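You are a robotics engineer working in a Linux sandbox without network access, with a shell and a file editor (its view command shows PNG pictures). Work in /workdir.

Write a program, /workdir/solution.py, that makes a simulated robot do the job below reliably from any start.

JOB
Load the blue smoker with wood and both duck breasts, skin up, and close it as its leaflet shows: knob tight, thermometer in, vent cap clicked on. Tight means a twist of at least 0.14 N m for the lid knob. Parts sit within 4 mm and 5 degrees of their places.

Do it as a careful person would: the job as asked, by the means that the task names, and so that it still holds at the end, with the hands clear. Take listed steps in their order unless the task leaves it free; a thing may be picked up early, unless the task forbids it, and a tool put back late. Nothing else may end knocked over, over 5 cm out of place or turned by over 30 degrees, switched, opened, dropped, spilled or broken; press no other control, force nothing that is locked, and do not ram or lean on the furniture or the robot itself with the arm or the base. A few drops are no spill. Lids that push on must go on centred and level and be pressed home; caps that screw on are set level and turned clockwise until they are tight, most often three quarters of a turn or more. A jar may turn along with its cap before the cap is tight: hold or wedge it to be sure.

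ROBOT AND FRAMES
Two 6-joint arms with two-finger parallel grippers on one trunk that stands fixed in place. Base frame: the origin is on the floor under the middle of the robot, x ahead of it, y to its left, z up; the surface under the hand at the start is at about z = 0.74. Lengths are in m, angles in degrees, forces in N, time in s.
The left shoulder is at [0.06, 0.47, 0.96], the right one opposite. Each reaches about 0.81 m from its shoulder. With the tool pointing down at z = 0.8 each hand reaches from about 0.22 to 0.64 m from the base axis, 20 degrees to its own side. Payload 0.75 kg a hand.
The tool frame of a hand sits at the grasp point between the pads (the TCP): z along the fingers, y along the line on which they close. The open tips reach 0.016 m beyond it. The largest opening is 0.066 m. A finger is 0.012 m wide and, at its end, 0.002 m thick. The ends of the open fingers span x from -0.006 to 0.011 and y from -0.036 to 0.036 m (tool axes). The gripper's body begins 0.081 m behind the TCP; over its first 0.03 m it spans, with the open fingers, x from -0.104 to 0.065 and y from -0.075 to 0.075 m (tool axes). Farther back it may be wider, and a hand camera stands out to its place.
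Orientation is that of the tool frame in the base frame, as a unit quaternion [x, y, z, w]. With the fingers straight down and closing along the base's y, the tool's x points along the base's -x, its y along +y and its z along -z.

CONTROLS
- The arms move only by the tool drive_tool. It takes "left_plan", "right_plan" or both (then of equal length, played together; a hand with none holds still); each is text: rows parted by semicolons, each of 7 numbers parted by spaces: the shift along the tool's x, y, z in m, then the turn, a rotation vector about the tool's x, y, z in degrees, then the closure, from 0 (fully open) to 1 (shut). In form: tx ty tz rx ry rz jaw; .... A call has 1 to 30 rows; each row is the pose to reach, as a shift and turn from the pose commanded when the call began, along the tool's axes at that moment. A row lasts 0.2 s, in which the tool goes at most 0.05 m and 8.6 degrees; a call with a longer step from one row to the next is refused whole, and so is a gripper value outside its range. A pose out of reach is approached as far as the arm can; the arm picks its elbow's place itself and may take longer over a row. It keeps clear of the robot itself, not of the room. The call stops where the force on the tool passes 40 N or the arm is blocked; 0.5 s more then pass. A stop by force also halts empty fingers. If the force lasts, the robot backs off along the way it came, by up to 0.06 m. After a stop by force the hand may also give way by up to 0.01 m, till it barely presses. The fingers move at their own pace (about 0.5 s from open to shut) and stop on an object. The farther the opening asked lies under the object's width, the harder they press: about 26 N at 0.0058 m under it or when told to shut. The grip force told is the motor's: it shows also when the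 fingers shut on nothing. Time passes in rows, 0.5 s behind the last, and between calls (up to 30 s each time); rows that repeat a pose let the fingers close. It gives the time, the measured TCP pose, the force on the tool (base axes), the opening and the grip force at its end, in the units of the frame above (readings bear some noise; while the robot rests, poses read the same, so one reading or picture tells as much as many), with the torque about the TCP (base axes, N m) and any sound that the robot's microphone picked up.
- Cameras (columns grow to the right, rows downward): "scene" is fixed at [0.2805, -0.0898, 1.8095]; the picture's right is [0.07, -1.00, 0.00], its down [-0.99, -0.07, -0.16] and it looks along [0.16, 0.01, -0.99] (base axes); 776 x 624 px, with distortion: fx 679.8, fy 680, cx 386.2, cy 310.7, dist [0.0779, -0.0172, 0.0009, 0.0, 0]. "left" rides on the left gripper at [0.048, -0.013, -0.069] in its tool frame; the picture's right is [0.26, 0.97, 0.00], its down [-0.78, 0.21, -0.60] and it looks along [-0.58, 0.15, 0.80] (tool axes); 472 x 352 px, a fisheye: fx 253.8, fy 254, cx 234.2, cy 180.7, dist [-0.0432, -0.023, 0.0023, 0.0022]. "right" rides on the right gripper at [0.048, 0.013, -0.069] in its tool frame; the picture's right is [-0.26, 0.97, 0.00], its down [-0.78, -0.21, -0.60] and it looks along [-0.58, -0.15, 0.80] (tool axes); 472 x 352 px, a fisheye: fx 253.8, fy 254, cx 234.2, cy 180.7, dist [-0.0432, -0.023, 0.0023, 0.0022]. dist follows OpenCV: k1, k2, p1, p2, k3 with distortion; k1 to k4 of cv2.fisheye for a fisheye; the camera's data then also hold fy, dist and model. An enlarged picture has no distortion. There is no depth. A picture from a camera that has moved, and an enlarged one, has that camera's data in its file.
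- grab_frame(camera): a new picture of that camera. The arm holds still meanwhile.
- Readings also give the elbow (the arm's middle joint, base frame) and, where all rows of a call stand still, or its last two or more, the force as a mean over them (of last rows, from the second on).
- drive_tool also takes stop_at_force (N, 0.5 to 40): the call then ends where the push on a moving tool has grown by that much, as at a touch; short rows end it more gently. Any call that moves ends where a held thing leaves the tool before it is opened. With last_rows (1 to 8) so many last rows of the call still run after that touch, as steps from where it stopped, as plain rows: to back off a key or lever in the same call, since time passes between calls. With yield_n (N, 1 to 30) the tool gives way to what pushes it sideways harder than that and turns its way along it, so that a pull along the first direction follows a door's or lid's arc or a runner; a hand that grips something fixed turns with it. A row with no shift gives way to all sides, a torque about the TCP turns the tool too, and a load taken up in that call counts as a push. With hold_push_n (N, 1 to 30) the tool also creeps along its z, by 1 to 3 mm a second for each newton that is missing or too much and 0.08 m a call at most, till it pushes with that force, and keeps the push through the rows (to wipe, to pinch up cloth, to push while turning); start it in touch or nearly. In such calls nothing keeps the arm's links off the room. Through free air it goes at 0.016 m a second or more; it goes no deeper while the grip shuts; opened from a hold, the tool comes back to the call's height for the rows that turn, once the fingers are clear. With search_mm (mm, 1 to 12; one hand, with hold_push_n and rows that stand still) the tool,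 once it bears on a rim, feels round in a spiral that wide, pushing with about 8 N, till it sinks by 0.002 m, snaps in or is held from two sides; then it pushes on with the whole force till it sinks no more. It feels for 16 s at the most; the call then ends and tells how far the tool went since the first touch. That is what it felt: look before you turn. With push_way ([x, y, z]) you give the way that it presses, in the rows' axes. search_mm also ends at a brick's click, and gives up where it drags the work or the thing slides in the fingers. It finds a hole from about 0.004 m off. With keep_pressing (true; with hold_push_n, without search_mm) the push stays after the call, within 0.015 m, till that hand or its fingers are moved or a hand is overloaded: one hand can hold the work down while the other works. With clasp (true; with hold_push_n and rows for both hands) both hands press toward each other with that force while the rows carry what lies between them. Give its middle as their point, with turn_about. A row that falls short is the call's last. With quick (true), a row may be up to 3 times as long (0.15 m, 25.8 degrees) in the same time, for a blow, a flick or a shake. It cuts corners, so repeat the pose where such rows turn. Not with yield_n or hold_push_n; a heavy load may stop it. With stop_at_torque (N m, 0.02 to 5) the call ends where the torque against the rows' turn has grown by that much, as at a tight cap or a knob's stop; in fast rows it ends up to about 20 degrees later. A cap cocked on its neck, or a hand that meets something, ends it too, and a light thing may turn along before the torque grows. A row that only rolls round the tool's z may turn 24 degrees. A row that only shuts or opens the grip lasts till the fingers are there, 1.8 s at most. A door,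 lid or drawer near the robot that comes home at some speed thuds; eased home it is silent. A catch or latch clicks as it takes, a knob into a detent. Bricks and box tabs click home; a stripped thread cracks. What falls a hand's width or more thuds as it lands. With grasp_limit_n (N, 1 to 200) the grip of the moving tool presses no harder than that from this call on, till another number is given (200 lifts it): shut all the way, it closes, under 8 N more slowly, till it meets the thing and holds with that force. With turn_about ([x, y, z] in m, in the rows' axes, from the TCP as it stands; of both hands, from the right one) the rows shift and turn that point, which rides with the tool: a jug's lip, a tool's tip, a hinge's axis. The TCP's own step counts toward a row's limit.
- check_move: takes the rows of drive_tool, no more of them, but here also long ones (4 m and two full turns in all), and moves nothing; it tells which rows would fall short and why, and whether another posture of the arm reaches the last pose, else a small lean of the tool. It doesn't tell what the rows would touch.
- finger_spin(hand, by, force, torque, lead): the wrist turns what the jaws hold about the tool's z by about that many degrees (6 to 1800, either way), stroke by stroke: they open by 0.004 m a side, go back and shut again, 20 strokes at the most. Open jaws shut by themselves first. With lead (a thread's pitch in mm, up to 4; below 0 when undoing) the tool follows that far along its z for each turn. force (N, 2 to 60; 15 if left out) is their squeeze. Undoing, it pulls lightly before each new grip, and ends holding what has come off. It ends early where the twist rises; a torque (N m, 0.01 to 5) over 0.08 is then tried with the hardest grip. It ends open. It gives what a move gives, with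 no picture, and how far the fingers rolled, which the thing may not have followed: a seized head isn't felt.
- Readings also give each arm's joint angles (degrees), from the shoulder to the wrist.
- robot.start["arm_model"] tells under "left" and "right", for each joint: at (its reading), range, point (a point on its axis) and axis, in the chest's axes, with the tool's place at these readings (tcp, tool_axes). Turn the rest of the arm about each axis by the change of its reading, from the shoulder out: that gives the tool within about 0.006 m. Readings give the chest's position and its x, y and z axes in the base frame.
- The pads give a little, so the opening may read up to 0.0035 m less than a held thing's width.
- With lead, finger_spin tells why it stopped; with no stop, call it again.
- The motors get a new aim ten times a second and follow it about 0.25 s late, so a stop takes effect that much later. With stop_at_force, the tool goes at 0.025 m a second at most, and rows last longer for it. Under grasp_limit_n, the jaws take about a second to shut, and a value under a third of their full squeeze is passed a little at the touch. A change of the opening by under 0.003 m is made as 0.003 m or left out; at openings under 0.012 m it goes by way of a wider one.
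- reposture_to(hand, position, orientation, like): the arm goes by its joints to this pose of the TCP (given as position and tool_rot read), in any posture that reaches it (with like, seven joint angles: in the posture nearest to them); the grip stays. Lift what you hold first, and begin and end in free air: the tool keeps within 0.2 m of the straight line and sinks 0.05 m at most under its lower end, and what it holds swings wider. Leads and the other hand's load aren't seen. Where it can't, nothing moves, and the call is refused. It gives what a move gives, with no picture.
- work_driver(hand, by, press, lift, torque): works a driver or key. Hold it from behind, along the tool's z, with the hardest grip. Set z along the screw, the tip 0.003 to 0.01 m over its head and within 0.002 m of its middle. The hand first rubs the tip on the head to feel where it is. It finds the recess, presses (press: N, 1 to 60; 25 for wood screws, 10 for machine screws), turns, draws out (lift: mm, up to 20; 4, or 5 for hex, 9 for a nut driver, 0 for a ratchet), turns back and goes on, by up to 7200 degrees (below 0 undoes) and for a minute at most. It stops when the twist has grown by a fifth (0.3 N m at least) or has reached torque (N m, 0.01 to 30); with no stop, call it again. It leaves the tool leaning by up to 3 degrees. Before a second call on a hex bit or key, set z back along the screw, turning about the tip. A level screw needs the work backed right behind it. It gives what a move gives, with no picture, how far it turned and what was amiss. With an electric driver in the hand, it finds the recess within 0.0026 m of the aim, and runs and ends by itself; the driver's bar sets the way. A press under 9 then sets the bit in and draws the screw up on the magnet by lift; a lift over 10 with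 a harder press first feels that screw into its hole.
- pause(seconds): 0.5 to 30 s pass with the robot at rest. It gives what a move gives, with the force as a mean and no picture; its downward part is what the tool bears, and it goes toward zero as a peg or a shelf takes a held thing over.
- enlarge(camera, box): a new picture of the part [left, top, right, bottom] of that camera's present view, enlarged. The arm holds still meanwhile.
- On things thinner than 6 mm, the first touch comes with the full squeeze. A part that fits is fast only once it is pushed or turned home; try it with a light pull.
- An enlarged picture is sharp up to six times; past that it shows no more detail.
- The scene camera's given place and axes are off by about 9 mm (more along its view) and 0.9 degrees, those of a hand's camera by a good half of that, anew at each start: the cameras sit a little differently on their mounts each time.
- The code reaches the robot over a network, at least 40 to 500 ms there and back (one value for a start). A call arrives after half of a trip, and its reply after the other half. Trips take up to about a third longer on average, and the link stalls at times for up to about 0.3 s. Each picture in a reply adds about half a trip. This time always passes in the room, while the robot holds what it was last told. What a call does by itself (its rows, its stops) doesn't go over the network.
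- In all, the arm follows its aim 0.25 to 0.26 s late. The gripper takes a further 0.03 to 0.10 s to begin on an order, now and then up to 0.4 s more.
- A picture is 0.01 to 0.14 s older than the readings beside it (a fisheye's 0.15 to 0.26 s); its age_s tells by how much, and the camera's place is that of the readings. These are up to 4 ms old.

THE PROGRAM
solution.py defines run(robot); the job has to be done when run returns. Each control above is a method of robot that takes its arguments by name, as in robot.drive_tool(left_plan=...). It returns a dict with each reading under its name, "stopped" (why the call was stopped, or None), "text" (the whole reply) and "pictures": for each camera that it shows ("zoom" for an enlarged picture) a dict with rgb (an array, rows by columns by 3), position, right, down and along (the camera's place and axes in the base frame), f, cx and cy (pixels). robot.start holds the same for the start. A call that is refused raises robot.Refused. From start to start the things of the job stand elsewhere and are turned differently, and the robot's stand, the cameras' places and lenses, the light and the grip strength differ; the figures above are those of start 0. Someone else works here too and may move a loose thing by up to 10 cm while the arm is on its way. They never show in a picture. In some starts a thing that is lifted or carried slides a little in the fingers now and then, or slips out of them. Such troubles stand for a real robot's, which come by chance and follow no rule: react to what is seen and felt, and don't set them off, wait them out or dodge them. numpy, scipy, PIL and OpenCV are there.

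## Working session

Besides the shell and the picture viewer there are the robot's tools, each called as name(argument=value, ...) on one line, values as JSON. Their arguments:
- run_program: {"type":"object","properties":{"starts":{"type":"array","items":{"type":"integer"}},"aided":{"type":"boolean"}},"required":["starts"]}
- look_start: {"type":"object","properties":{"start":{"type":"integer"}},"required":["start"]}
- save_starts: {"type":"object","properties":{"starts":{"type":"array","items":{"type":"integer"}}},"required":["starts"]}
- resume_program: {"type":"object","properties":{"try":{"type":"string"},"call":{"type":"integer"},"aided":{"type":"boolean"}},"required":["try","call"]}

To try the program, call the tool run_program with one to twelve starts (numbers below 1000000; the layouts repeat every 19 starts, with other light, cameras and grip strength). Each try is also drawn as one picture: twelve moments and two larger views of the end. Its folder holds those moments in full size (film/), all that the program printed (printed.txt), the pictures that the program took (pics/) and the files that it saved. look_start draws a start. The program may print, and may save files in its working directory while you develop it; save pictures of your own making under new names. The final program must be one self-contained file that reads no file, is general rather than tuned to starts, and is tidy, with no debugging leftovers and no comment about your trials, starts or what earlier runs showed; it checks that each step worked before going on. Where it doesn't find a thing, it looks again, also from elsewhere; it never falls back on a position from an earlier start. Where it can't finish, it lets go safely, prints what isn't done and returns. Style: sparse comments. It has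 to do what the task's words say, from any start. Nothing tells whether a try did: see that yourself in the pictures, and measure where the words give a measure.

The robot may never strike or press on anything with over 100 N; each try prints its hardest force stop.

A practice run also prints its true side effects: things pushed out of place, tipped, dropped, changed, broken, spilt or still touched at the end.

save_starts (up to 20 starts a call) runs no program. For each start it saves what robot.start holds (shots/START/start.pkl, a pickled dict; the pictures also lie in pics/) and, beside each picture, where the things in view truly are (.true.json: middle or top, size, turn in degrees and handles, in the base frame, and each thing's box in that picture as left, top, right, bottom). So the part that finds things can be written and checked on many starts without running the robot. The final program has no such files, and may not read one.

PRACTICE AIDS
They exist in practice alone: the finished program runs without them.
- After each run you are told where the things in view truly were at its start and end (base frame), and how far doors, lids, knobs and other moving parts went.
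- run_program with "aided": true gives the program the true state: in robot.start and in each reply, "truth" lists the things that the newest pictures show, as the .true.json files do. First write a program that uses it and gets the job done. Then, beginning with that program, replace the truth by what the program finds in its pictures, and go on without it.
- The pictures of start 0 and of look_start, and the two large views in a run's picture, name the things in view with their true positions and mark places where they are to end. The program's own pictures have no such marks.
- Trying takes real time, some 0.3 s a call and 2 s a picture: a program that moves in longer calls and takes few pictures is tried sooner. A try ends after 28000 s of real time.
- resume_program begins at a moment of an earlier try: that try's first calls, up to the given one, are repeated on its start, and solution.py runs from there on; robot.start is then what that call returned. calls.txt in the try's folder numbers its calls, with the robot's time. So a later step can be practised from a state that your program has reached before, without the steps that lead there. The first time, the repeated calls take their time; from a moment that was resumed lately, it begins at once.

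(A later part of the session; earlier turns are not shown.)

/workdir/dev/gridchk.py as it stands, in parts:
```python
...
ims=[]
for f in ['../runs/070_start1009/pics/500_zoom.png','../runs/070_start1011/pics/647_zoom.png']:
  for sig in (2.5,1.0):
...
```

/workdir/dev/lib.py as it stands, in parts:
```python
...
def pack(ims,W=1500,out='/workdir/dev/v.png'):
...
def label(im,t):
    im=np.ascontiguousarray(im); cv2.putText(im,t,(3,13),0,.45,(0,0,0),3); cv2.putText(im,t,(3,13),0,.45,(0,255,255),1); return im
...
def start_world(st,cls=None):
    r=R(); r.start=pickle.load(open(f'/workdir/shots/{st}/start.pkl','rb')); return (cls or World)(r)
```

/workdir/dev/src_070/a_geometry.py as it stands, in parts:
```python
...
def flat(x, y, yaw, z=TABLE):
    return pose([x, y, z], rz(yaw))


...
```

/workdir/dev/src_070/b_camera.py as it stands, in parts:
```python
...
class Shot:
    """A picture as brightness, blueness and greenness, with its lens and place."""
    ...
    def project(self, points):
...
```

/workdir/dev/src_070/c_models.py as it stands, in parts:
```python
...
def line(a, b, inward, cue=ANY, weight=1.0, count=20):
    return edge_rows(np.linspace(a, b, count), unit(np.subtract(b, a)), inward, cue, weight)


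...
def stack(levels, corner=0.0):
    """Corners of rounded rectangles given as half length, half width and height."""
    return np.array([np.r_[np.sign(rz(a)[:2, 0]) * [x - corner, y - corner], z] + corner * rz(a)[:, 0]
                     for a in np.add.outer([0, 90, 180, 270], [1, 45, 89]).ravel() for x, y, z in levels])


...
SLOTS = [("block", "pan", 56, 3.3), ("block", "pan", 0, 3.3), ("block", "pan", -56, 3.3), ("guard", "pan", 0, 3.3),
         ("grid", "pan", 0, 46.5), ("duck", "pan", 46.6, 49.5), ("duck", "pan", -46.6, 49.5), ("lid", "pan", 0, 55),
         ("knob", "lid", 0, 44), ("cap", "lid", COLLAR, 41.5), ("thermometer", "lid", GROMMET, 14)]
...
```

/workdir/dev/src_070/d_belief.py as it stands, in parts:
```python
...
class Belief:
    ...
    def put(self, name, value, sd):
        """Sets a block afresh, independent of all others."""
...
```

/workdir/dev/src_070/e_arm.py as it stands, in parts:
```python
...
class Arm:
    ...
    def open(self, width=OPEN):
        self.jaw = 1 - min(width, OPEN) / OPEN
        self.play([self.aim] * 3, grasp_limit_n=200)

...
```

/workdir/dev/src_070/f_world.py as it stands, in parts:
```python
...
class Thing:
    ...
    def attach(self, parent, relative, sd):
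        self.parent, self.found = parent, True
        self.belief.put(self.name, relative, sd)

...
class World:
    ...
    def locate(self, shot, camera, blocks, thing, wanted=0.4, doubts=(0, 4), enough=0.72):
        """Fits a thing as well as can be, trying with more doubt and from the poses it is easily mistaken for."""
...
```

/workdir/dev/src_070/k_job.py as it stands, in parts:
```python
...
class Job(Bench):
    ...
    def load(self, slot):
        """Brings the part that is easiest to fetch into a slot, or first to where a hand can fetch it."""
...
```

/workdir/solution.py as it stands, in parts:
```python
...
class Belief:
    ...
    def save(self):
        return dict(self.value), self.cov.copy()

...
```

run_program(starts=[1012,1013,1014,1015,1016,1017,1018,1019,1020,1021,1022,1023])

```text
start 1012: the program ran to its end; ended at 1127 s after 774 calls; force stops 0; side effects: none; picture: runs/071_start1012/film.png
truly, at the start (base frame, m): smoker pan middle [0.599, 0.115, 0.771], turned -82.0 degrees; cherry wood block middle [0.339, 0.116, 0.748], turned 110.0 degrees; cherry wood block middle [0.426, -0.236, 0.748], turned 125.0 degrees; cherry wood block middle [0.318, 0.031, 0.748], turned -24.0 degrees; drip guard middle [0.612, -0.048, 0.758], turned -90.0 degrees; wire smoker grid middle [0.592, -0.2, 0.755], turned -91.0 degrees; cured duck breast middle [0.431, 0.302, 0.761], turned -92.0 degrees; cured duck breast middle [0.431, 0.158, 0.761], turned -88.0 degrees; smoker lid middle [0.587, 0.299, 0.766], turned -87.0 degrees; lid thermometer middle [0.421, 0.024, 0.772], turned -77.0 degrees; lid knob middle [0.325, -0.191, 0.754], turned 115.0 degrees; vent cap middle [0.43, -0.014, 0.788], turned 103.0 degrees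; narrow meat board middle [0.431, 0.23, 0.744], turned -90.0 degrees; thermometer stand middle [0.425, 0.007, 0.76], turned -77.0 degrees
truly, at the end (base frame, m): smoker pan middle [0.297, -0.01, 0.771], turned -89.0 degrees; smoker lid middle [0.297, -0.01, 0.821], turned -90.0 degrees; lid thermometer middle [0.381, -0.01, 0.835], turned -89.0 degrees; lid knob middle [0.297, -0.01, 0.849], turned 79.0 degrees; vent cap middle [0.227, -0.011, 0.844], turned 89.0 degrees
The smoker is loaded and closed.

start 1013: the program ran to its end; ended at 1547 s after 890 calls; force stops 0; side effects: none; picture: runs/071_start1013/film.png
truly, at the start (base frame, m): smoker pan middle [0.589, 0.183, 0.771], turned -97.0 degrees; cherry wood block middle [0.375, -0.054, 0.748], turned 80.0 degrees; cherry wood block middle [0.431, 0.106, 0.748], turned 125.0 degrees; cherry wood block middle [0.367, -0.139, 0.748], turned -65.0 degrees; drip guard middle [0.608, 0.016, 0.758], turned -98.0 degrees; wire smoker grid middle [0.606, -0.142, 0.755], turned -87.0 degrees; cured duck breast middle [0.416, 0.374, 0.761], turned -93.0 degrees; cured duck breast middle [0.414, 0.23, 0.761], turned -89.0 degrees; smoker lid middle [0.592, 0.356, 0.766], turned -87.0 degrees; lid thermometer middle [0.426, 0.038, 0.772], turned -129.0 degrees; lid knob middle [0.344, -0.227, 0.754], turned -109.0 degrees; vent cap middle [0.4, 0.007, 0.788], turned 51.0 degrees; thermometer stand middle [0.414, 0.024, 0.76], turned -129.0 degrees; narrow meat board middle [0.415, 0.302, 0.744], turned -91.0 degrees; smoked duck chunk middle [0.449, -0.274, 0.762], turned 99.0 degrees; smoked duck chunk middle [0.523, -0.274, 0.762], turned 90.0 degrees
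truly, at the end (base frame, m): smoker pan middle [0.301, 0.012, 0.771], turned -91.0 degrees; smoker lid middle [0.301, 0.012, 0.821], turned -91.0 degrees; lid thermometer middle [0.384, 0.011, 0.835], turned -91.0 degrees; lid knob middle [0.301, 0.012, 0.849], turned 148.0 degrees; vent cap middle [0.231, 0.013, 0.844], turned 98.0 degrees
Setback: the left arm stopped: stopped in row 5 (left hand): the held thing left the tool; the commanded pose is now the measured one.
The smoker is loaded and closed.

start 1014: the program ran to its end; ended at 1487 s after 828 calls; force stops 1, the hardest at 49 N; side effects: none; picture: runs/071_start1014/film.png
truly, at the start (base frame, m): smoker pan middle [0.596, 0.068, 0.771], turned -81.0 degrees; cherry wood block middle [0.358, -0.097, 0.748], turned 112.0 degrees; cherry wood block middle [0.451, -0.285, 0.748], turned -169.0 degrees; cherry wood block middle [0.365, -0.152, 0.748], turned 63.0 degrees; drip guard middle [0.604, -0.093, 0.758], turned -94.0 degrees; wire smoker grid middle [0.599, -0.249, 0.755], turned -85.0 degrees; cured duck breast middle [0.41, 0.262, 0.761], turned -94.0 degrees; cured duck breast middle [0.406, 0.118, 0.761], turned -90.0 degrees; smoker lid middle [0.597, 0.245, 0.766], turned -90.0 degrees; lid thermometer middle [0.426, -0.021, 0.772], turned -90.0 degrees; lid knob middle [0.298, -0.074, 0.754], turned -139.0 degrees; vent cap middle [0.425, -0.061, 0.788], turned 90.0 degrees; thermometer stand middle [0.426, -0.039, 0.76], turned -90.0 degrees; narrow meat board middle [0.408, 0.19, 0.744], turned -92.0 degrees; smoked duck chunk middle [0.449, -0.374, 0.762], turned 99.0 degrees; smoked duck chunk middle [0.523, -0.374, 0.762], turned 90.0 degrees
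truly, at the end (base frame, m): smoker pan middle [0.29, -0.041, 0.771], turned -89.0 degrees; smoker lid middle [0.29, -0.041, 0.821], turned -88.0 degrees; lid thermometer middle [0.373, -0.038, 0.835], turned -89.0 degrees; lid knob middle [0.29, -0.041, 0.849], turned 138.0 degrees; vent cap middle [0.22, -0.043, 0.844], turned 132.0 degrees
Setback: the right arm stopped: stopped in row 5 (right hand): the held thing left the tool; the commanded pose is now the measured one.
The smoker is loaded and closed.

start 1015: the program ran to its end; ended at 1454 s after 848 calls; force stops 0; side effects: none; picture: runs/071_start1015/film.png
truly, at the start (base frame, m): smoker pan middle [0.586, -0.045, 0.771], turned -91.0 degrees; cherry wood block middle [0.399, -0.071, 0.748], turned 2.0 degrees; cherry wood block middle [0.344, -0.223, 0.748], turned 157.0 degrees; cherry wood block middle [0.325, -0.124, 0.748], turned 43.0 degrees; drip guard middle [0.593, -0.188, 0.758], turned -90.0 degrees; wire smoker grid middle [0.592, -0.342, 0.755], turned -84.0 degrees; cured duck breast middle [0.416, 0.175, 0.761], turned -93.0 degrees; cured duck breast middle [0.414, 0.031, 0.761], turned -89.0 degrees; smoker lid middle [0.596, 0.12, 0.766], turned -89.0 degrees; lid thermometer middle [0.449, -0.158, 0.772], turned -97.0 degrees; lid knob middle [0.337, -0.286, 0.754], turned -13.0 degrees; vent cap middle [0.444, -0.198, 0.788], turned 83.0 degrees; narrow meat board middle [0.415, 0.103, 0.744], turned -91.0 degrees; thermometer stand middle [0.447, -0.176, 0.76], turned -97.0 degrees; smoked duck chunk middle [0.449, -0.474, 0.762], turned 99.0 degrees; smoked duck chunk middle [0.523, -0.474, 0.762], turned 90.0 degrees
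truly, at the end (base frame, m): smoker pan middle [0.299, -0.123, 0.771], turned -90.0 degrees; smoker lid middle [0.299, -0.123, 0.821], turned -90.0 degrees; lid thermometer middle [0.383, -0.122, 0.835], turned -90.0 degrees; lid knob middle [0.299, -0.123, 0.849], turned -60.0 degrees; vent cap middle [0.229, -0.123, 0.844], turned 137.0 degrees
The smoker is loaded and closed.

start 1016: the program ran to its end; ended at 1508 s after 868 calls; force stops 0; side effects: none; picture: runs/071_start1016/film.png
truly, at the start (base frame, m): smoker pan middle [0.587, 0.174, 0.771], turned -95.0 degrees; cherry wood block middle [0.433, -0.103, 0.748], turned 140.0 degrees; cherry wood block middle [0.326, 0.055, 0.748], turned 137.0 degrees; cherry wood block middle [0.339, -0.156, 0.748], turned -48.0 degrees; drip guard middle [0.582, -0.001, 0.758], turned -90.0 degrees; wire smoker grid middle [0.589, -0.149, 0.755], turned -91.0 degrees; cured duck breast middle [0.401, 0.362, 0.761], turned -106.0 degrees; cured duck breast middle [0.367, 0.222, 0.761], turned -102.0 degrees; smoker lid middle [0.605, 0.365, 0.766], turned -92.0 degrees; lid thermometer middle [0.431, 0.082, 0.772], turned -86.0 degrees; lid knob middle [0.287, -0.075, 0.754], turned -60.0 degrees; vent cap middle [0.434, 0.043, 0.788], turned 94.0 degrees; thermometer stand middle [0.432, 0.064, 0.76], turned -86.0 degrees; narrow meat board middle [0.384, 0.292, 0.744], turned -104.0 degrees; smoked duck chunk middle [0.449, -0.274, 0.762], turned 99.0 degrees; smoked duck chunk middle [0.523, -0.274, 0.762], turned 90.0 degrees
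truly, at the end (base frame, m): smoker pan middle [0.296, 0.001, 0.771], turned -90.0 degrees; smoker lid middle [0.297, 0.001, 0.821], turned -91.0 degrees; lid thermometer middle [0.38, -0.001, 0.835], turned -91.0 degrees; lid knob middle [0.297, 0.001, 0.849], turned -142.0 degrees; vent cap middle [0.227, 0.002, 0.844], turned 93.0 degrees
Setback: the block is not where it was.
The smoker is loaded and closed.

start 1017: the program ran to its end; ended at 1293 s after 890 calls; force stops 0; side effects: none; picture: runs/071_start1017/film.png
truly, at the start (base frame, m): smoker pan middle [0.593, 0.182, 0.771], turned -91.0 degrees; cherry wood block middle [0.465, -0.001, 0.748], turned 74.0 degrees; cherry wood block middle [0.325, 0.206, 0.748], turned -179.0 degrees; cherry wood block middle [0.452, -0.198, 0.748], turned -40.0 degrees; drip guard middle [0.599, 0.024, 0.758], turned -93.0 degrees; wire smoker grid middle [0.62, -0.139, 0.755], turned -95.0 degrees; cured duck breast middle [0.438, 0.34, 0.761], turned -93.0 degrees; cured duck breast middle [0.435, 0.196, 0.761], turned -89.0 degrees; smoker lid middle [0.603, 0.366, 0.766], turned -92.0 degrees; lid thermometer middle [0.389, 0.066, 0.772], turned -104.0 degrees; lid knob middle [0.373, -0.228, 0.754], turned -172.0 degrees; vent cap middle [0.379, 0.027, 0.788], turned 76.0 degrees; narrow meat board middle [0.436, 0.268, 0.744], turned -91.0 degrees; thermometer stand middle [0.384, 0.048, 0.76], turned -104.0 degrees; smoked duck chunk middle [0.449, -0.274, 0.762], turned 99.0 degrees; smoked duck chunk middle [0.523, -0.274, 0.762], turned 90.0 degrees
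truly, at the end (base frame, m): smoker pan middle [0.297, 0.021, 0.771], turned -92.0 degrees; smoker lid middle [0.298, 0.02, 0.821], turned -92.0 degrees; lid thermometer middle [0.382, 0.018, 0.835], turned -92.0 degrees; lid knob middle [0.298, 0.02, 0.849], turned 148.0 degrees; vent cap middle [0.228, 0.022, 0.844], turned 88.0 degrees
Setback: the left arm stopped: stopped in row 8 (left hand): the held thing left the tool; the commanded pose is now the measured one.
Setback: the left arm stopped: stopped in row 8 (left hand): the held thing left the tool; the commanded pose is now the measured one.
The smoker is loaded and closed.

start 1018: the program ran to its end; ended at 1315 s after 825 calls; force stops 0; side effects: none; picture: runs/071_start1018/film.png
truly, at the start (base frame, m): smoker pan middle [0.596, 0.059, 0.771], turned -92.0 degrees; cherry wood block middle [0.312, 0.049, 0.748], turned -174.0 degrees; cherry wood block middle [0.28, 0.0, 0.748], turned -4.0 degrees; cherry wood block middle [0.35, -0.242, 0.748], turned 172.0 degrees; drip guard middle [0.576, -0.1, 0.758], turned -99.0 degrees; wire smoker grid middle [0.549, -0.265, 0.755], turned -90.0 degrees; cured duck breast middle [0.419, 0.246, 0.761], turned -95.0 degrees; cured duck breast middle [0.411, 0.102, 0.761], turned -91.0 degrees; smoker lid middle [0.595, 0.245, 0.766], turned -77.0 degrees; lid thermometer middle [0.427, -0.014, 0.772], turned -92.0 degrees; lid knob middle [0.296, -0.327, 0.754], turned 75.0 degrees; vent cap middle [0.426, -0.054, 0.788], turned 88.0 degrees; thermometer stand middle [0.427, -0.032, 0.76], turned -92.0 degrees; narrow meat board middle [0.415, 0.174, 0.744], turned -93.0 degrees; smoked duck chunk middle [0.449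, -0.374, 0.762], turned 99.0 degrees; smoked duck chunk middle [0.523, -0.374, 0.762], turned 90.0 degrees
truly, at the end (base frame, m): smoker pan middle [0.302, -0.057, 0.771], turned -90.0 degrees; smoker lid middle [0.302, -0.056, 0.821], turned -90.0 degrees; lid thermometer middle [0.385, -0.055, 0.835], turned -91.0 degrees; lid knob middle [0.302, -0.056, 0.849], turned 44.0 degrees; vent cap middle [0.232, -0.057, 0.844], turned 136.0 degrees
Setback: the fingers meet something beside the pan.
The smoker is loaded and closed.

start 1019: the program ran to its end; ended at 1473 s after 843 calls; force stops 0; side effects: none; picture: runs/071_start1019/film.png
truly, at the start (base frame, m): smoker pan middle [0.605, 0.167, 0.771], turned -89.0 degrees; cherry wood block middle [0.369, -0.054, 0.748], turned 169.0 degrees; cherry wood block middle [0.405, -0.194, 0.748], turned -90.0 degrees; cherry wood block middle [0.34, -0.269, 0.748], turned 113.0 degrees; drip guard middle [0.604, 0.016, 0.758], turned -91.0 degrees; wire smoker grid middle [0.615, -0.156, 0.755], turned -95.0 degrees; cured duck breast middle [0.382, 0.371, 0.761], turned -84.0 degrees; cured duck breast middle [0.403, 0.228, 0.761], turned -80.0 degrees; smoker lid middle [0.594, 0.33, 0.766], turned -84.0 degrees; lid thermometer middle [0.457, 0.04, 0.772], turned -93.0 degrees; lid knob middle [0.275, 0.119, 0.754], turned 153.0 degrees; vent cap middle [0.455, 0.0, 0.788], turned 87.0 degrees; thermometer stand middle [0.456, 0.022, 0.76], turned -93.0 degrees; smoked duck chunk middle [0.449, -0.274, 0.762], turned 99.0 degrees; smoked duck chunk middle [0.523, -0.274, 0.762], turned 90.0 degrees; narrow meat board middle [0.392, 0.3, 0.744], turned -82.0 degrees
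truly, at the end (base frame, m): smoker pan middle [0.297, 0.004, 0.771], turned -90.0 degrees; smoker lid middle [0.298, 0.003, 0.821], turned -90.0 degrees; lid thermometer middle [0.381, 0.003, 0.835], turned -90.0 degrees; lid knob middle [0.298, 0.003, 0.849], turned 73.0 degrees; vent cap middle [0.228, 0.003, 0.844], turned 92.0 degrees
Setback: the pan is not where it was.
Setback: the fingers meet something beside the grid.
The smoker is loaded and closed.

start 1020: the program ran to its end; ended at 1183 s after 832 calls; force stops 1, the hardest at 40 N; side effects: none; picture: runs/071_start1020/film.png
truly, at the start (base frame, m): smoker pan middle [0.604, 0.157, 0.771], turned -88.0 degrees; cherry wood block middle [0.426, -0.151, 0.748], turned 155.0 degrees; cherry wood block middle [0.356, -0.145, 0.748], turned -119.0 degrees; cherry wood block middle [0.29, -0.219, 0.748], turned 53.0 degrees; drip guard middle [0.589, 0.012, 0.758], turned -91.0 degrees; wire smoker grid middle [0.618, -0.152, 0.755], turned -90.0 degrees; cured duck breast middle [0.383, 0.341, 0.761], turned -92.0 degrees; cured duck breast middle [0.382, 0.197, 0.761], turned -88.0 degrees; smoker lid middle [0.594, 0.328, 0.766], turned -98.0 degrees; lid thermometer middle [0.406, 0.074, 0.772], turned -60.0 degrees; lid knob middle [0.352, -0.046, 0.754], turned -124.0 degrees; vent cap middle [0.426, 0.039, 0.788], turned 120.0 degrees; thermometer stand middle [0.415, 0.058, 0.76], turned -60.0 degrees; smoked duck chunk middle [0.449, -0.274, 0.762], turned 99.0 degrees; narrow meat board middle [0.382, 0.269, 0.744], turned -90.0 degrees; smoked duck chunk middle [0.523, -0.274, 0.762], turned 90.0 degrees
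truly, at the end (base frame, m): smoker pan middle [0.305, -0.005, 0.771], turned -90.0 degrees; smoker lid middle [0.306, -0.006, 0.821], turned -90.0 degrees; lid thermometer middle [0.389, -0.006, 0.835], turned -90.0 degrees; lid knob middle [0.306, -0.006, 0.849], turned 146.0 degrees; vent cap middle [0.236, -0.006, 0.844], turned 90.0 degrees
The smoker is loaded and closed.

start 1021: the program ran to its end; ended at 1310 s after 859 calls; force stops 1, the hardest at 40 N; side effects: none; picture: runs/071_start1021/film.png
truly, at the start (base frame, m): smoker pan middle [0.603, 0.168, 0.771], turned -93.0 degrees; cherry wood block middle [0.355, -0.147, 0.748], turned 88.0 degrees; cherry wood block middle [0.433, -0.037, 0.748], turned -65.0 degrees; cherry wood block middle [0.329, -0.257, 0.748], turned -77.0 degrees; drip guard middle [0.585, 0.006, 0.758], turned -95.0 degrees; wire smoker grid middle [0.57, -0.152, 0.755], turned -86.0 degrees; cured duck breast middle [0.399, 0.337, 0.761], turned -106.0 degrees; cured duck breast middle [0.365, 0.197, 0.761], turned -102.0 degrees; smoker lid middle [0.587, 0.355, 0.766], turned -92.0 degrees; lid thermometer middle [0.39, 0.077, 0.772], turned -61.0 degrees; lid knob middle [0.276, -0.031, 0.754], turned 84.0 degrees; vent cap middle [0.409, 0.042, 0.788], turned 119.0 degrees; narrow meat board middle [0.382, 0.267, 0.744], turned -104.0 degrees; thermometer stand middle [0.399, 0.062, 0.76], turned -61.0 degrees; smoked duck chunk middle [0.449, -0.274, 0.762], turned 99.0 degrees; smoked duck chunk middle [0.523, -0.274, 0.762], turned 90.0 degrees
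truly, at the end (base frame, m): smoker pan middle [0.303, -0.003, 0.771], turned -89.0 degrees; smoker lid middle [0.304, -0.003, 0.821], turned -89.0 degrees; lid thermometer middle [0.387, -0.002, 0.835], turned -88.0 degrees; lid knob middle [0.304, -0.003, 0.849], turned -2.0 degrees; vent cap middle [0.234, -0.005, 0.844], turned 90.0 degrees
The smoker is loaded and closed.

start 1022: the program ran to its end; ended at 1424 s after 991 calls; force stops 0; side effects: none; picture: runs/071_start1022/film.png
truly, at the start (base frame, m): smoker pan middle [0.599, 0.066, 0.771], turned -82.0 degrees; cherry wood block middle [0.313, -0.303, 0.748], turned 30.0 degrees; cherry wood block middle [0.396, -0.091, 0.748], turned -89.0 degrees; cherry wood block middle [0.353, -0.224, 0.748], turned 93.0 degrees; drip guard middle [0.615, -0.093, 0.758], turned -89.0 degrees; wire smoker grid middle [0.607, -0.252, 0.755], turned -90.0 degrees; cured duck breast middle [0.376, 0.236, 0.761], turned -83.0 degrees; cured duck breast middle [0.398, 0.094, 0.761], turned -79.0 degrees; smoker lid middle [0.596, 0.255, 0.766], turned -89.0 degrees; lid thermometer middle [0.466, -0.065, 0.772], turned -106.0 degrees; lid knob middle [0.368, -0.162, 0.754], turned -32.0 degrees; vent cap middle [0.455, -0.103, 0.788], turned 74.0 degrees; narrow meat board middle [0.387, 0.165, 0.744], turned -81.0 degrees; thermometer stand middle [0.461, -0.082, 0.76], turned -106.0 degrees
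truly, at the end (base frame, m): smoker pan middle [0.303, -0.062, 0.771], turned -90.0 degrees; smoker lid middle [0.304, -0.061, 0.821], turned -90.0 degrees; lid thermometer middle [0.387, -0.062, 0.835], turned -91.0 degrees; lid knob middle [0.304, -0.061, 0.849], turned -121.0 degrees; vent cap middle [0.234, -0.061, 0.844], turned 122.0 degrees
Setback: the left arm stopped: stopped in row 9 (left hand): the held thing left the tool; the commanded pose is now the measured one.
The smoker is loaded and closed.

start 1023: the program ran to its end; ended at 1748 s after 1050 calls; force stops 0; side effects: none; picture: runs/071_start1023/film.png
truly, at the start (base frame, m): smoker pan middle [0.606, 0.178, 0.771], turned -85.0 degrees; cherry wood block middle [0.413, -0.064, 0.748], turned 129.0 degrees; cherry wood block middle [0.328, -0.035, 0.748], turned 4.0 degrees; cherry wood block middle [0.327, -0.093, 0.748], turned 99.0 degrees; drip guard middle [0.6, 0.013, 0.758], turned -90.0 degrees; wire smoker grid middle [0.57, -0.133, 0.755], turned -92.0 degrees; cured duck breast middle [0.369, 0.344, 0.761], turned -85.0 degrees; cured duck breast middle [0.387, 0.201, 0.761], turned -81.0 degrees; smoker lid middle [0.597, 0.347, 0.766], turned -92.0 degrees; lid thermometer middle [0.418, 0.04, 0.772], turned -98.0 degrees; lid knob middle [0.289, 0.028, 0.754], turned 68.0 degrees; vent cap middle [0.413, 0.0, 0.788], turned 82.0 degrees; thermometer stand middle [0.416, 0.022, 0.76], turned -98.0 degrees; narrow meat board middle [0.378, 0.273, 0.744], turned -83.0 degrees; smoked duck chunk middle [0.449, -0.274, 0.762], turned 99.0 degrees; smoked duck chunk middle [0.523, -0.274, 0.762], turned 90.0 degrees
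truly, at the end (base frame, m): smoker pan middle [0.303, 0.02, 0.771], turned -90.0 degrees; smoker lid middle [0.303, 0.02, 0.821], turned -90.0 degrees; lid thermometer middle [0.386, 0.02, 0.835], turned -90.0 degrees; lid knob middle [0.303, 0.02, 0.849], turned -14.0 degrees; vent cap middle [0.233, 0.021, 0.844], turned 90.0 degrees
Setback: the left hand bears on something.
The duck is 7.7 mm and 3.6 degrees off its place.
Setback: the left arm stopped: stopped in row 6 (left hand): the held thing left the tool; the commanded pose is now the measured one.
Setback: the left arm stopped: stopped in row 9 (left hand): the held thing left the tool; the commanded pose is now the measured one.
The smoker is loaded and closed.
```

```bash
cd /workdir/dev; python3 inside.py /workdir/dev/v.png 071
```

```text
1012  duck #569 2.2/0 3.0/0  grid #477 3.5/0  guard #437 2.4/0  block #384 0.7/0 2.0/1 0.3/1
1013  duck #656 0.7/1 1.7/0  grid #586 1.5/0  guard #532 2.8/0  block #421 1.6/1 1.8/1 1.6/1
1014  duck #629 0.8/0 1.6/0  grid #550 0.9/0  guard #509 0.8/0  block #451 0.8/0 0.9/1 0.4/0
1015  duck #640 0.8/0 1.1/0  grid #543 1.1/0  guard #501 1.3/0  block #451 0.3/1 1.6/1 1.3/0
1016  duck #672 1.3/1 1.1/0  grid #583 0.9/0  guard #537 0.8/0  block #465 1.5/0 1.0/1 0.5/1
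1017  duck #661 1.0/1 1.1/1  grid #612 1.4/0  guard #568 4.2/0  block #394 0.7/2 1.7/0 0.1/1
1018  duck #589 0.9/0 1.2/0  grid #506 1.0/0  guard #466 0.4/0  block #399 2.6/0 0.9/0 1.9/0
1019  duck #631 0.7/0 1.3/0  grid #547 0.9/0  guard #504 0.6/0  block #426 0.5/1 1.4/1 1.2/1
1020  duck #596 0.1/0 0.7/1  grid #502 1.9/0  guard #456 0.8/0  block #387 1.0/1 1.3/0 0.2/0
1021  duck #645 0.2/0 1.3/0  grid #548 0.8/0  guard #493 1.0/0  block #427 0.7/0 0.9/1 1.1/0
1022  duck #785 1.7/1 0.3/1  grid #678 1.7/0  guard #652 0.7/0  block #549 1.6/1 0.5/1 1.9/2
1023  duck #799 0.9/0 2.6/0  grid #726 1.0/0  guard #699 2.4/0  block #474 1.2/0 2.0/0 0.8/1
```

View /workdir/dev/v.png

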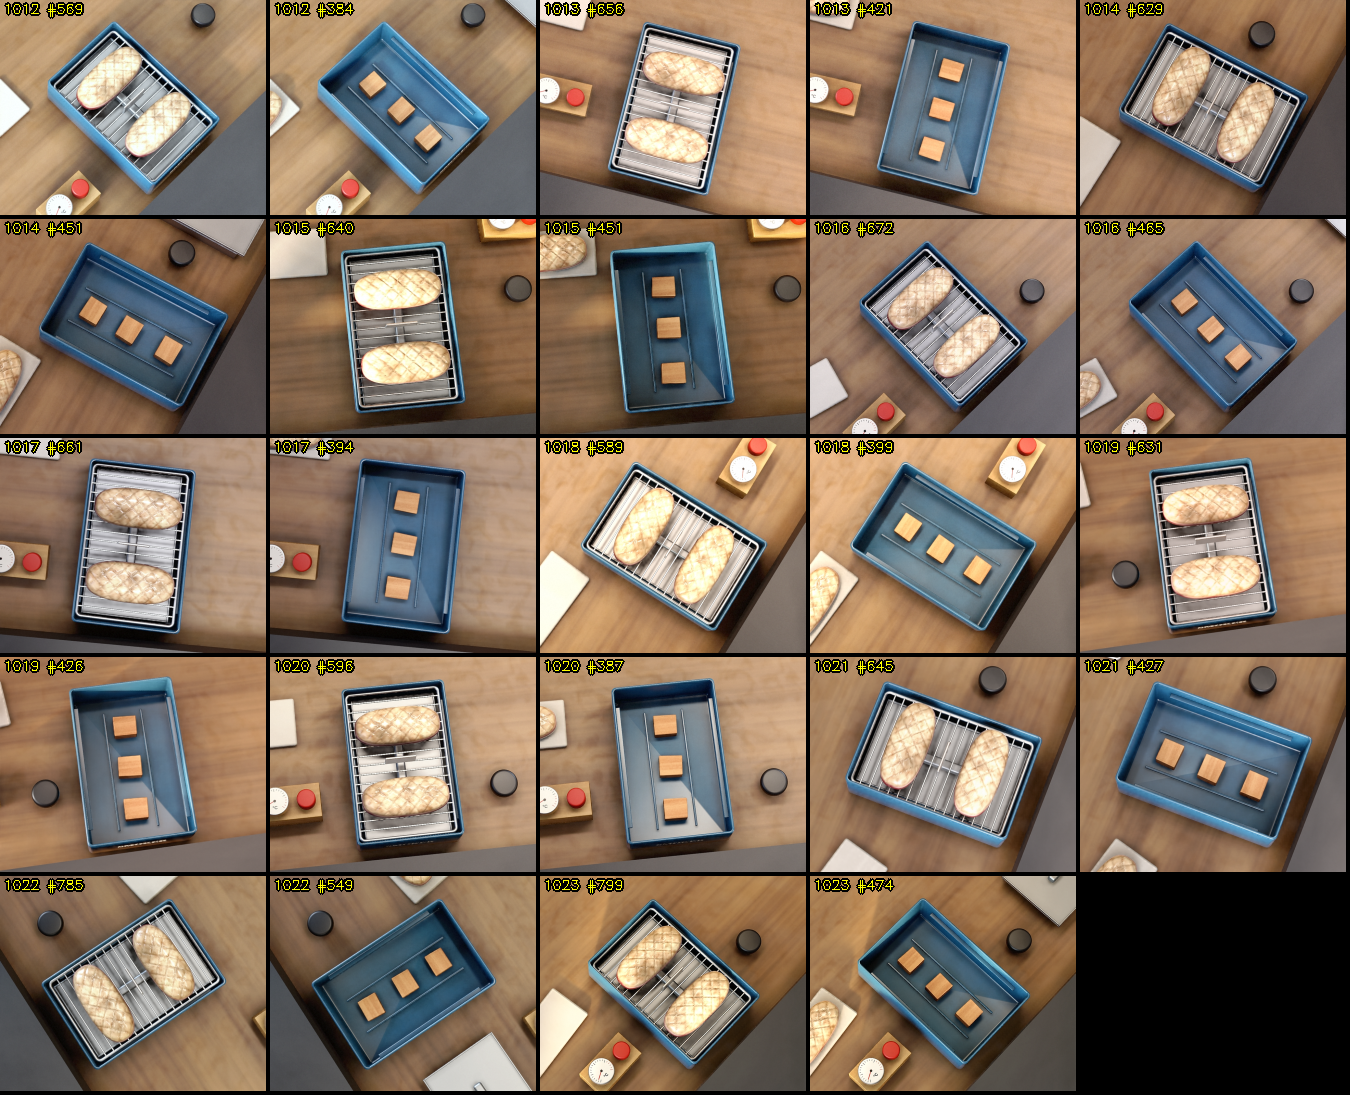

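```bash
cd /workdir/dev; grep -n "SLOTS" -A12 ../src/*.py | head -40; cat > rect.py <<'E'
from lib import *
from PIL import Image
def data_of(f):
    d=json.load(open(f[:-4]+'.json')); d['rgb']=np.array(Image.open(f).convert('RGB')); return d
Z={s[0]:s[3] for s in SLOTS}
ims=[]
for f,sort in [('071_start1017/pics/568','guard'),('071_start1013/pics/532','guard'),('071_start1019/pics/504','guard'),('070_start1009/pics/500','grid'),('070_start1011/pics/647','grid'),('071_start1012/pics/477','grid')]:
    s=Shot(data_of('../runs/'+f+'_zoom.png')); ray=s.T[:3,:3]@[(s.size[0]/2-s.lens['cx'])/s.lens['f'],(s.size[1]/2-s.lens['cy'])/s.lens['f'],1]
    c=s.T[:3,3]+ray*(775-s.T[2,3])/ray[2]
    w=start_world(0); w.scene_mount=s.T.copy(); w.belief.put('scene',np.eye(4),[.01]*6)
    for n in ('cap','thermometer'): w.things[n].found=False
    pan=w.things['pan']; pan.attach(None,flat(c[0],c[1],-90),[6,6,10,.7,.7,3])
    for slot in SLOTS[:7]:
        if slot[0] in ('guard',sort):
            th=w.things[slot[0]]; th.attach(pan,flat(0,slot[2],0,slot[3]),[.01]*6); th.slot=slot
    T0=s.T.copy()
    w.locate(s,w.scene_camera,['scene'],pan,.3); w.locate(s,w.scene_camera,['scene'],pan,.3); s.T=T0
    P=w.belief['pan']; k=3.4
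    z,hx,hy=(Z['guard']+30.5,56,94) if sort=='guard' else (Z['grid']+1.6,62,97)
    X,Y=np.meshgrid(np.arange(-76,76,1/k),np.arange(112,-112,-1/k))
    pts=np.stack([X,Y,0*X+z],-1)@P[:3,:3].T+P[:3,3]; u=s.project(pts)
    u=u[0] if isinstance(u,tuple) else u
    im=cv2.remap((255*(s.lens['rgb'][:,:,::-1]/255)**.8).astype('u1'),u[...,0].astype('f4'),u[...,1].astype('f4'),cv2.INTER_CUBIC)
    px=lambda x,y:(int(round((x+76)*k)),int(round((112-y)*k)))
    for sx in(-1,1):
        for y in(-60,0,60): cv2.line(im,px(sx*hx,y-6),px(sx*hx,y+6),(0,0,255),1)
        for x in(-30,30): cv2.line(im,px(x-6,sx*hy),px(x+6,sx*hy),(0,0,255),1)
    # pan rim (z 62) as it falls in this plane
    cam=(T0[:3,3]-P[:3,3])@P[:3,:3]
    def down(x,y): p=np.array([x,y,62.]); q=cam+(p-cam)*(z-cam[2])/(62-cam[2]); return px(q[0],q[1])
    for sx in(-1,1):
        for y in(-30,30): cv2.line(im,down(sx*68,y-6),down(sx*68,y+6),(0,255,0),1)
        cv2.line(im,down(-6,sx*103),down(6,sx*103),(0,255,0),1)
    ims.append(label(im,f+' '+sort))
pack(ims,1600)
E
python3 rect.py
```

```text
../src/c_models.py:149:SLOTS = [("block", "pan", 56, 3.3), ("block", "pan", 0, 3.3), ("block", "pan", -56, 3.3), ("guard", "pan", 0, 3.3),
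../src/c_models.py-150-         ("grid", "pan", 0, 46.5), ("duck", "pan", 46.6, 49.5), ("duck", "pan", -46.6, 49.5), ("lid", "pan", 0, 55),
../src/c_models.py-151-         ("knob", "lid", 0, 44), ("cap", "lid", COLLAR, 41.5), ("thermometer", "lid", GROMMET, 14)]
../src/c_models.py-152-
../src/c_models.py-153-TIP = np.array([2.7, 0, 16])
../src/c_models.py-154-HAND_BODY = [box((-25, 38), (-75, 75), (-108, -81)), box((-104, -30), (-23, 23), (-140, -92)),
../src/c_models.py-155-             box((-30, 32), (-32, 32), (-215, -100)), box((38, 68), (-27, 27), (-92, -65))]
../src/c_models.py-156-HOUSING = Body(HAND_BODY)
../src/c_models.py-157-PLATFORM = Kind((82, 1120, 95), BLACK, [box((100, 182), (-560, 560), (TABLE, 835))], [])
../src/c_models.py-158-
../src/c_models.py-159-
../src/c_models.py-160-def finger_solids(width):
../src/c_models.py-161-    """The two fingers, each as a blade and a knuckle, in the tool frame."""
--
../src/g_survey.py:252:        seats = [(self.things[name], flat(0, y, 0, z)) for sort, name, y, z in SLOTS if sort == thing.sort]
../src/g_survey.py-253-        seats += [(self.things["stand"], seat) for sort, seat in ON_STAND.items() if sort == thing.sort]
../src/g_survey.py-254-        seats = [(bearer, bearer.place() @ seat) for bearer, seat in seats if bearer.known() and not is_tipped(T)]
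../src/g_survey.py-255-        seated = [(at(U[2, 3]), bearer, True) for bearer, U in seats if norm((at(U[2, 3]) - U)[:2, 3]) < 10]
../src/g_survey.py-256-        z = kind.lowest(T)
../src/g_survey.py-257-        for _ in range(2):
../src/g_survey.py-258-            z = heights(apply(at(z), [kind.middle]), layout)[0]
../src/g_survey.py-259-        firm, alone = (np.ptp(heights(apply(at(z), kind.middle + scale * (kind.wire - kind.middle)), layout)) < 2
../src/g_survey.py-260-                       for scale in (0.8, 1.15))
../src/g_survey.py-261-        if thing.last is None:
../src/g_survey.py-262-            return [(at(z) if firm else T, None, True)]
../src/g_survey.py-263-        poses = [at(z)] * (thing.sort != "thermometer" or is_tipped(T))  # it cannot stand on its stem
../src/g_survey.py-264-        if thing.sort in ("knob", "cap") and 45 < tilt_of(T) < 150:  # the search hardly tells which way it points
--
../src/k_job.py:55:            slots = [slot for slot in SLOTS if slot[0] == part.sort]
../src/k_job.py-56-            if slots and part.rides(thing):
../src/k_job.py-57-                base = raised(self.bench, 55 * (slots[0][1] == "lid"))
../src/k_job.py-58-                plans.append(plan_move(self.arms, part.sort, spot @ inv(thing.place()) @ part.place(),
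../src/k_job.py-59-                                       seats(slots[0], base)[:3], layout + smoker, smoker))
../src/k_job.py-60-        plans = plans or [plan_move(self.arms, thing.sort, spot, [spot], layout, layout)]
../src/k_job.py-61-        return sum(plan[0] if plan else np.inf for plan in plans)
../src/k_job.py-62-
../src/k_job.py-63-    def spots(self, thing, layout, rather_not=()):
../src/k_job.py-64-        """Free spots on the table near the robot with what they cost, the best first."""
../src/k_job.py-65-        here, found = thing.place(), []
../src/k_job.py-66-        yaws = {"guard": (0, -90, 90, 180), "stand": (-90,), "grid": (-90, 90)}.get(thing.sort, (yaw_of(here),))
```

View /workdir/dev/v.png

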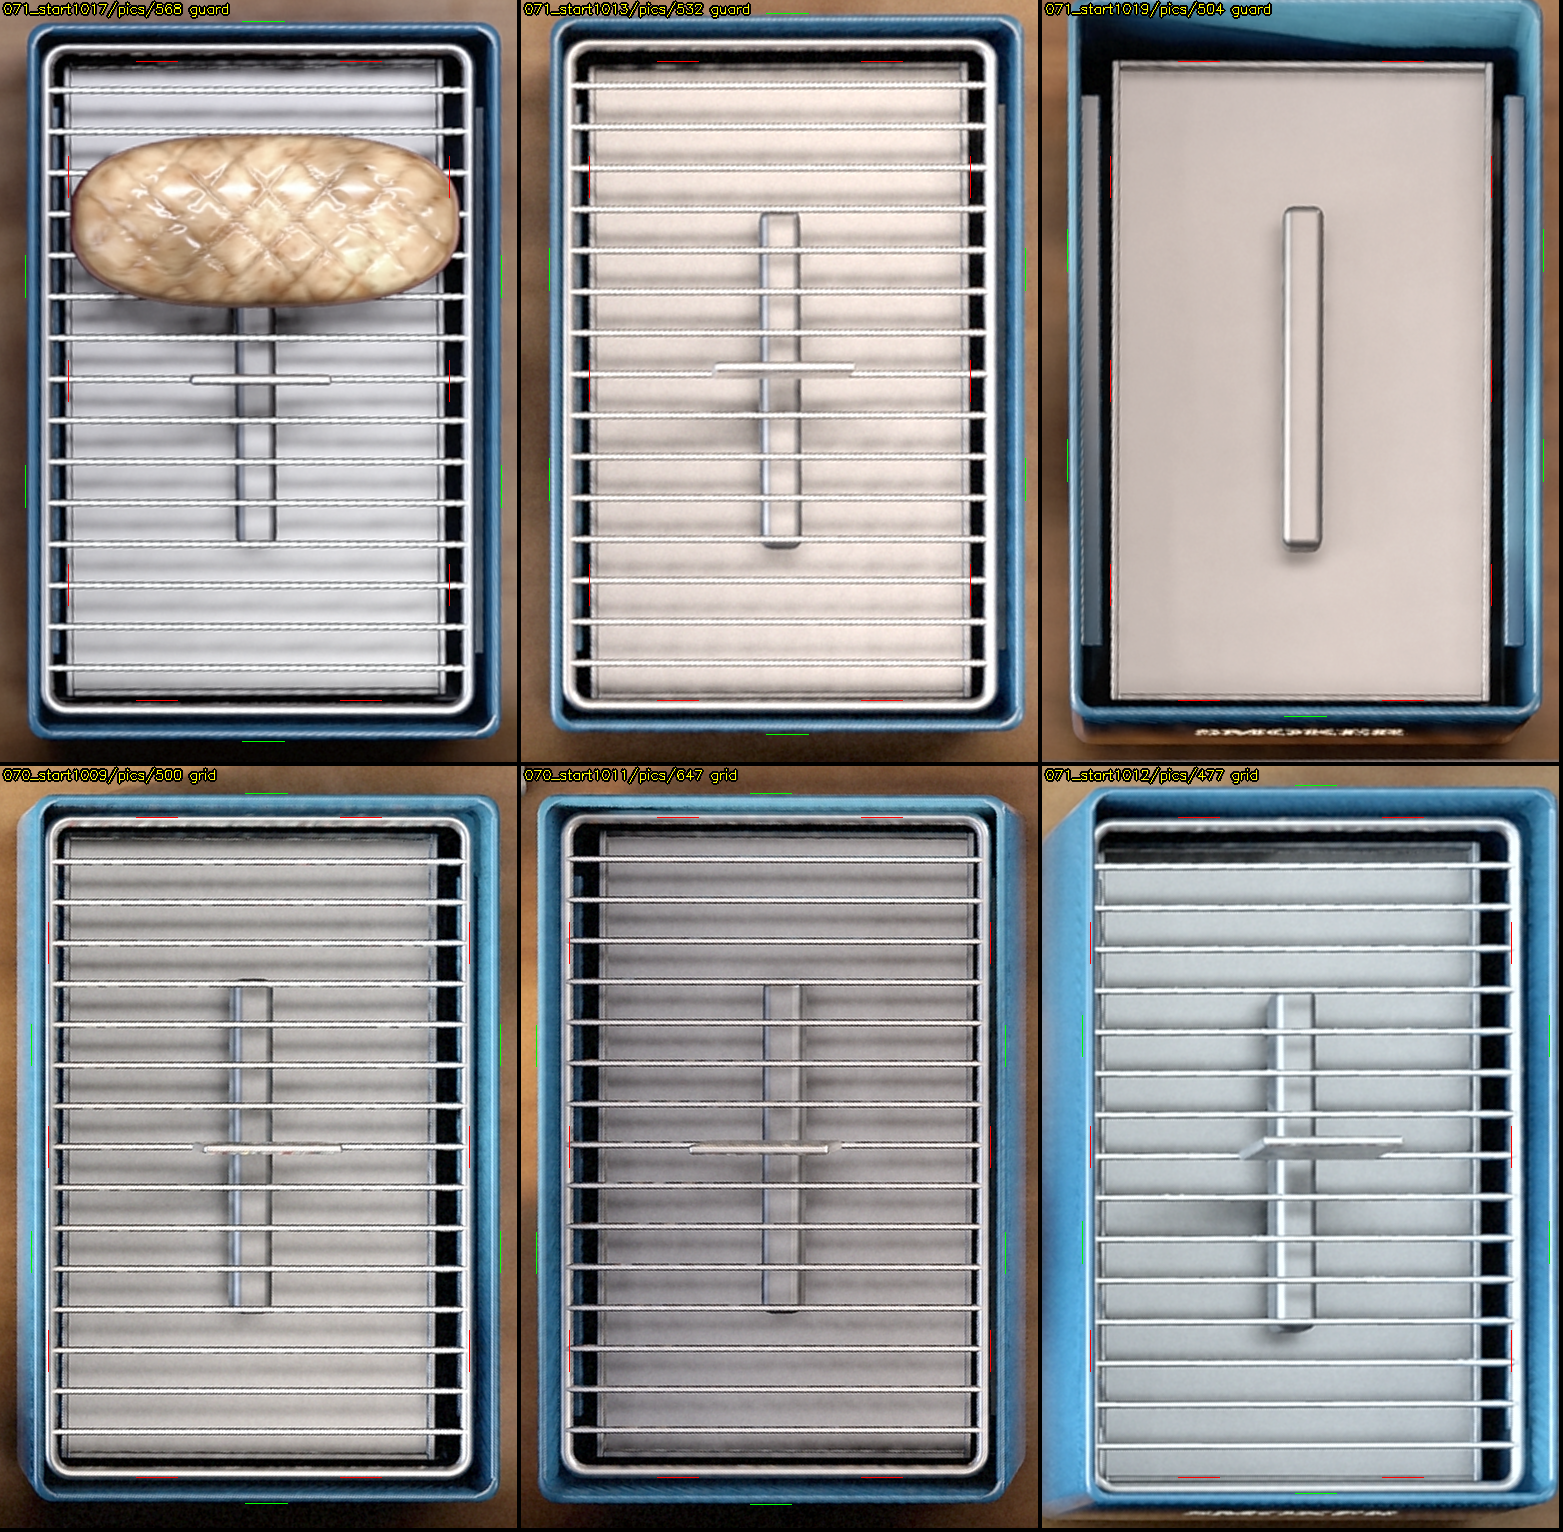

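```bash
cd /workdir; head -3 runs/071_start1014/calls.txt | cut -c1-260; ls runs/071_start1014 runs/071_start1014/film; grep -l "left the tool" runs/07[01]*/printed.txt; for d in runs/07[01]*; do grep -H -n -i "left the tool\|passed 40\|force on the tool\|blocked" $d/calls.txt | cut -c1-230; done | head -30
```

```text
1 1.2 s reposture_to
2 2.7 s drive_tool
3 3.0 s grab_frame
runs/071_start1014:
calls.txt
film
film.png
pics
printed.txt
solution.py

runs/071_start1014/film:
00_0s.png
01_70s.png
02_145s.png
03_262s.png
04_446s.png
05_572s.png
06_674s.png
07_858s.png
08_1059s.png
09_1237s.png
10_1358s.png
11_1487s.png
runs/070_start1006/printed.txt
runs/070_start1010/printed.txt
runs/071_start1013/printed.txt
runs/071_start1014/printed.txt
runs/071_start1017/printed.txt
runs/071_start1022/printed.txt
runs/071_start1023/printed.txt
```

```bash
cd /workdir; python3 -c "
from PIL import Image, ImageDraw
import glob
fs=[sorted(glob.glob(d+'/film/*.png'))[-1] for d in sorted(glob.glob('runs/071*'))]
ims=[Image.open(f).convert('RGB') for f in fs]; print(ims[0].size)
w=400;h=int(ims[0].size[1]*w/ims[0].size[0])
o=Image.new('RGB',(4*w,3*h))
for i,(m,f) in enumerate(zip(ims,fs)):
    m=m.resize((w,h),Image.LANCZOS); ImageDraw.Draw(m).text((4,h-14),f.split('/')[1],fill=(255,255,0)); o.paste(m,(i%4*w,i//4*h))
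o.save('dev/v.png')
"; grep -v "s drive_tool$\|s grab_frame$\|s enlarge$\|s reposture_to$\|s pause$" runs/071_start1014/calls.txt | head; cmp solution.py runs/071_start1014/solution.py && echo same; grep -n "open(\|truth\|pickle\|^import\|^from" solution.py
```

```text
(640, 400)
same
2:import itertools
3:import re
4:from contextlib import suppress
5:from functools import lru_cache
7:import cv2
8:import numpy as np
9:from numpy.linalg import inv, norm
10:from scipy.ndimage import gaussian_filter1d, median_filter
11:from scipy.spatial import ConvexHull
12:from scipy.spatial.transform import Rotation
843:    def open(self, width=OPEN):
1035:            arm.open()
1284:        arm.open()
1805:        arm.open(arm.hold.release)
2266:            arm.open(max(arm.width + 7, arm.hold.release))
2370:            arm.open(hold.opening)
2393:                    arm.open(7)
2409:        arm.open(hold.opening)
```

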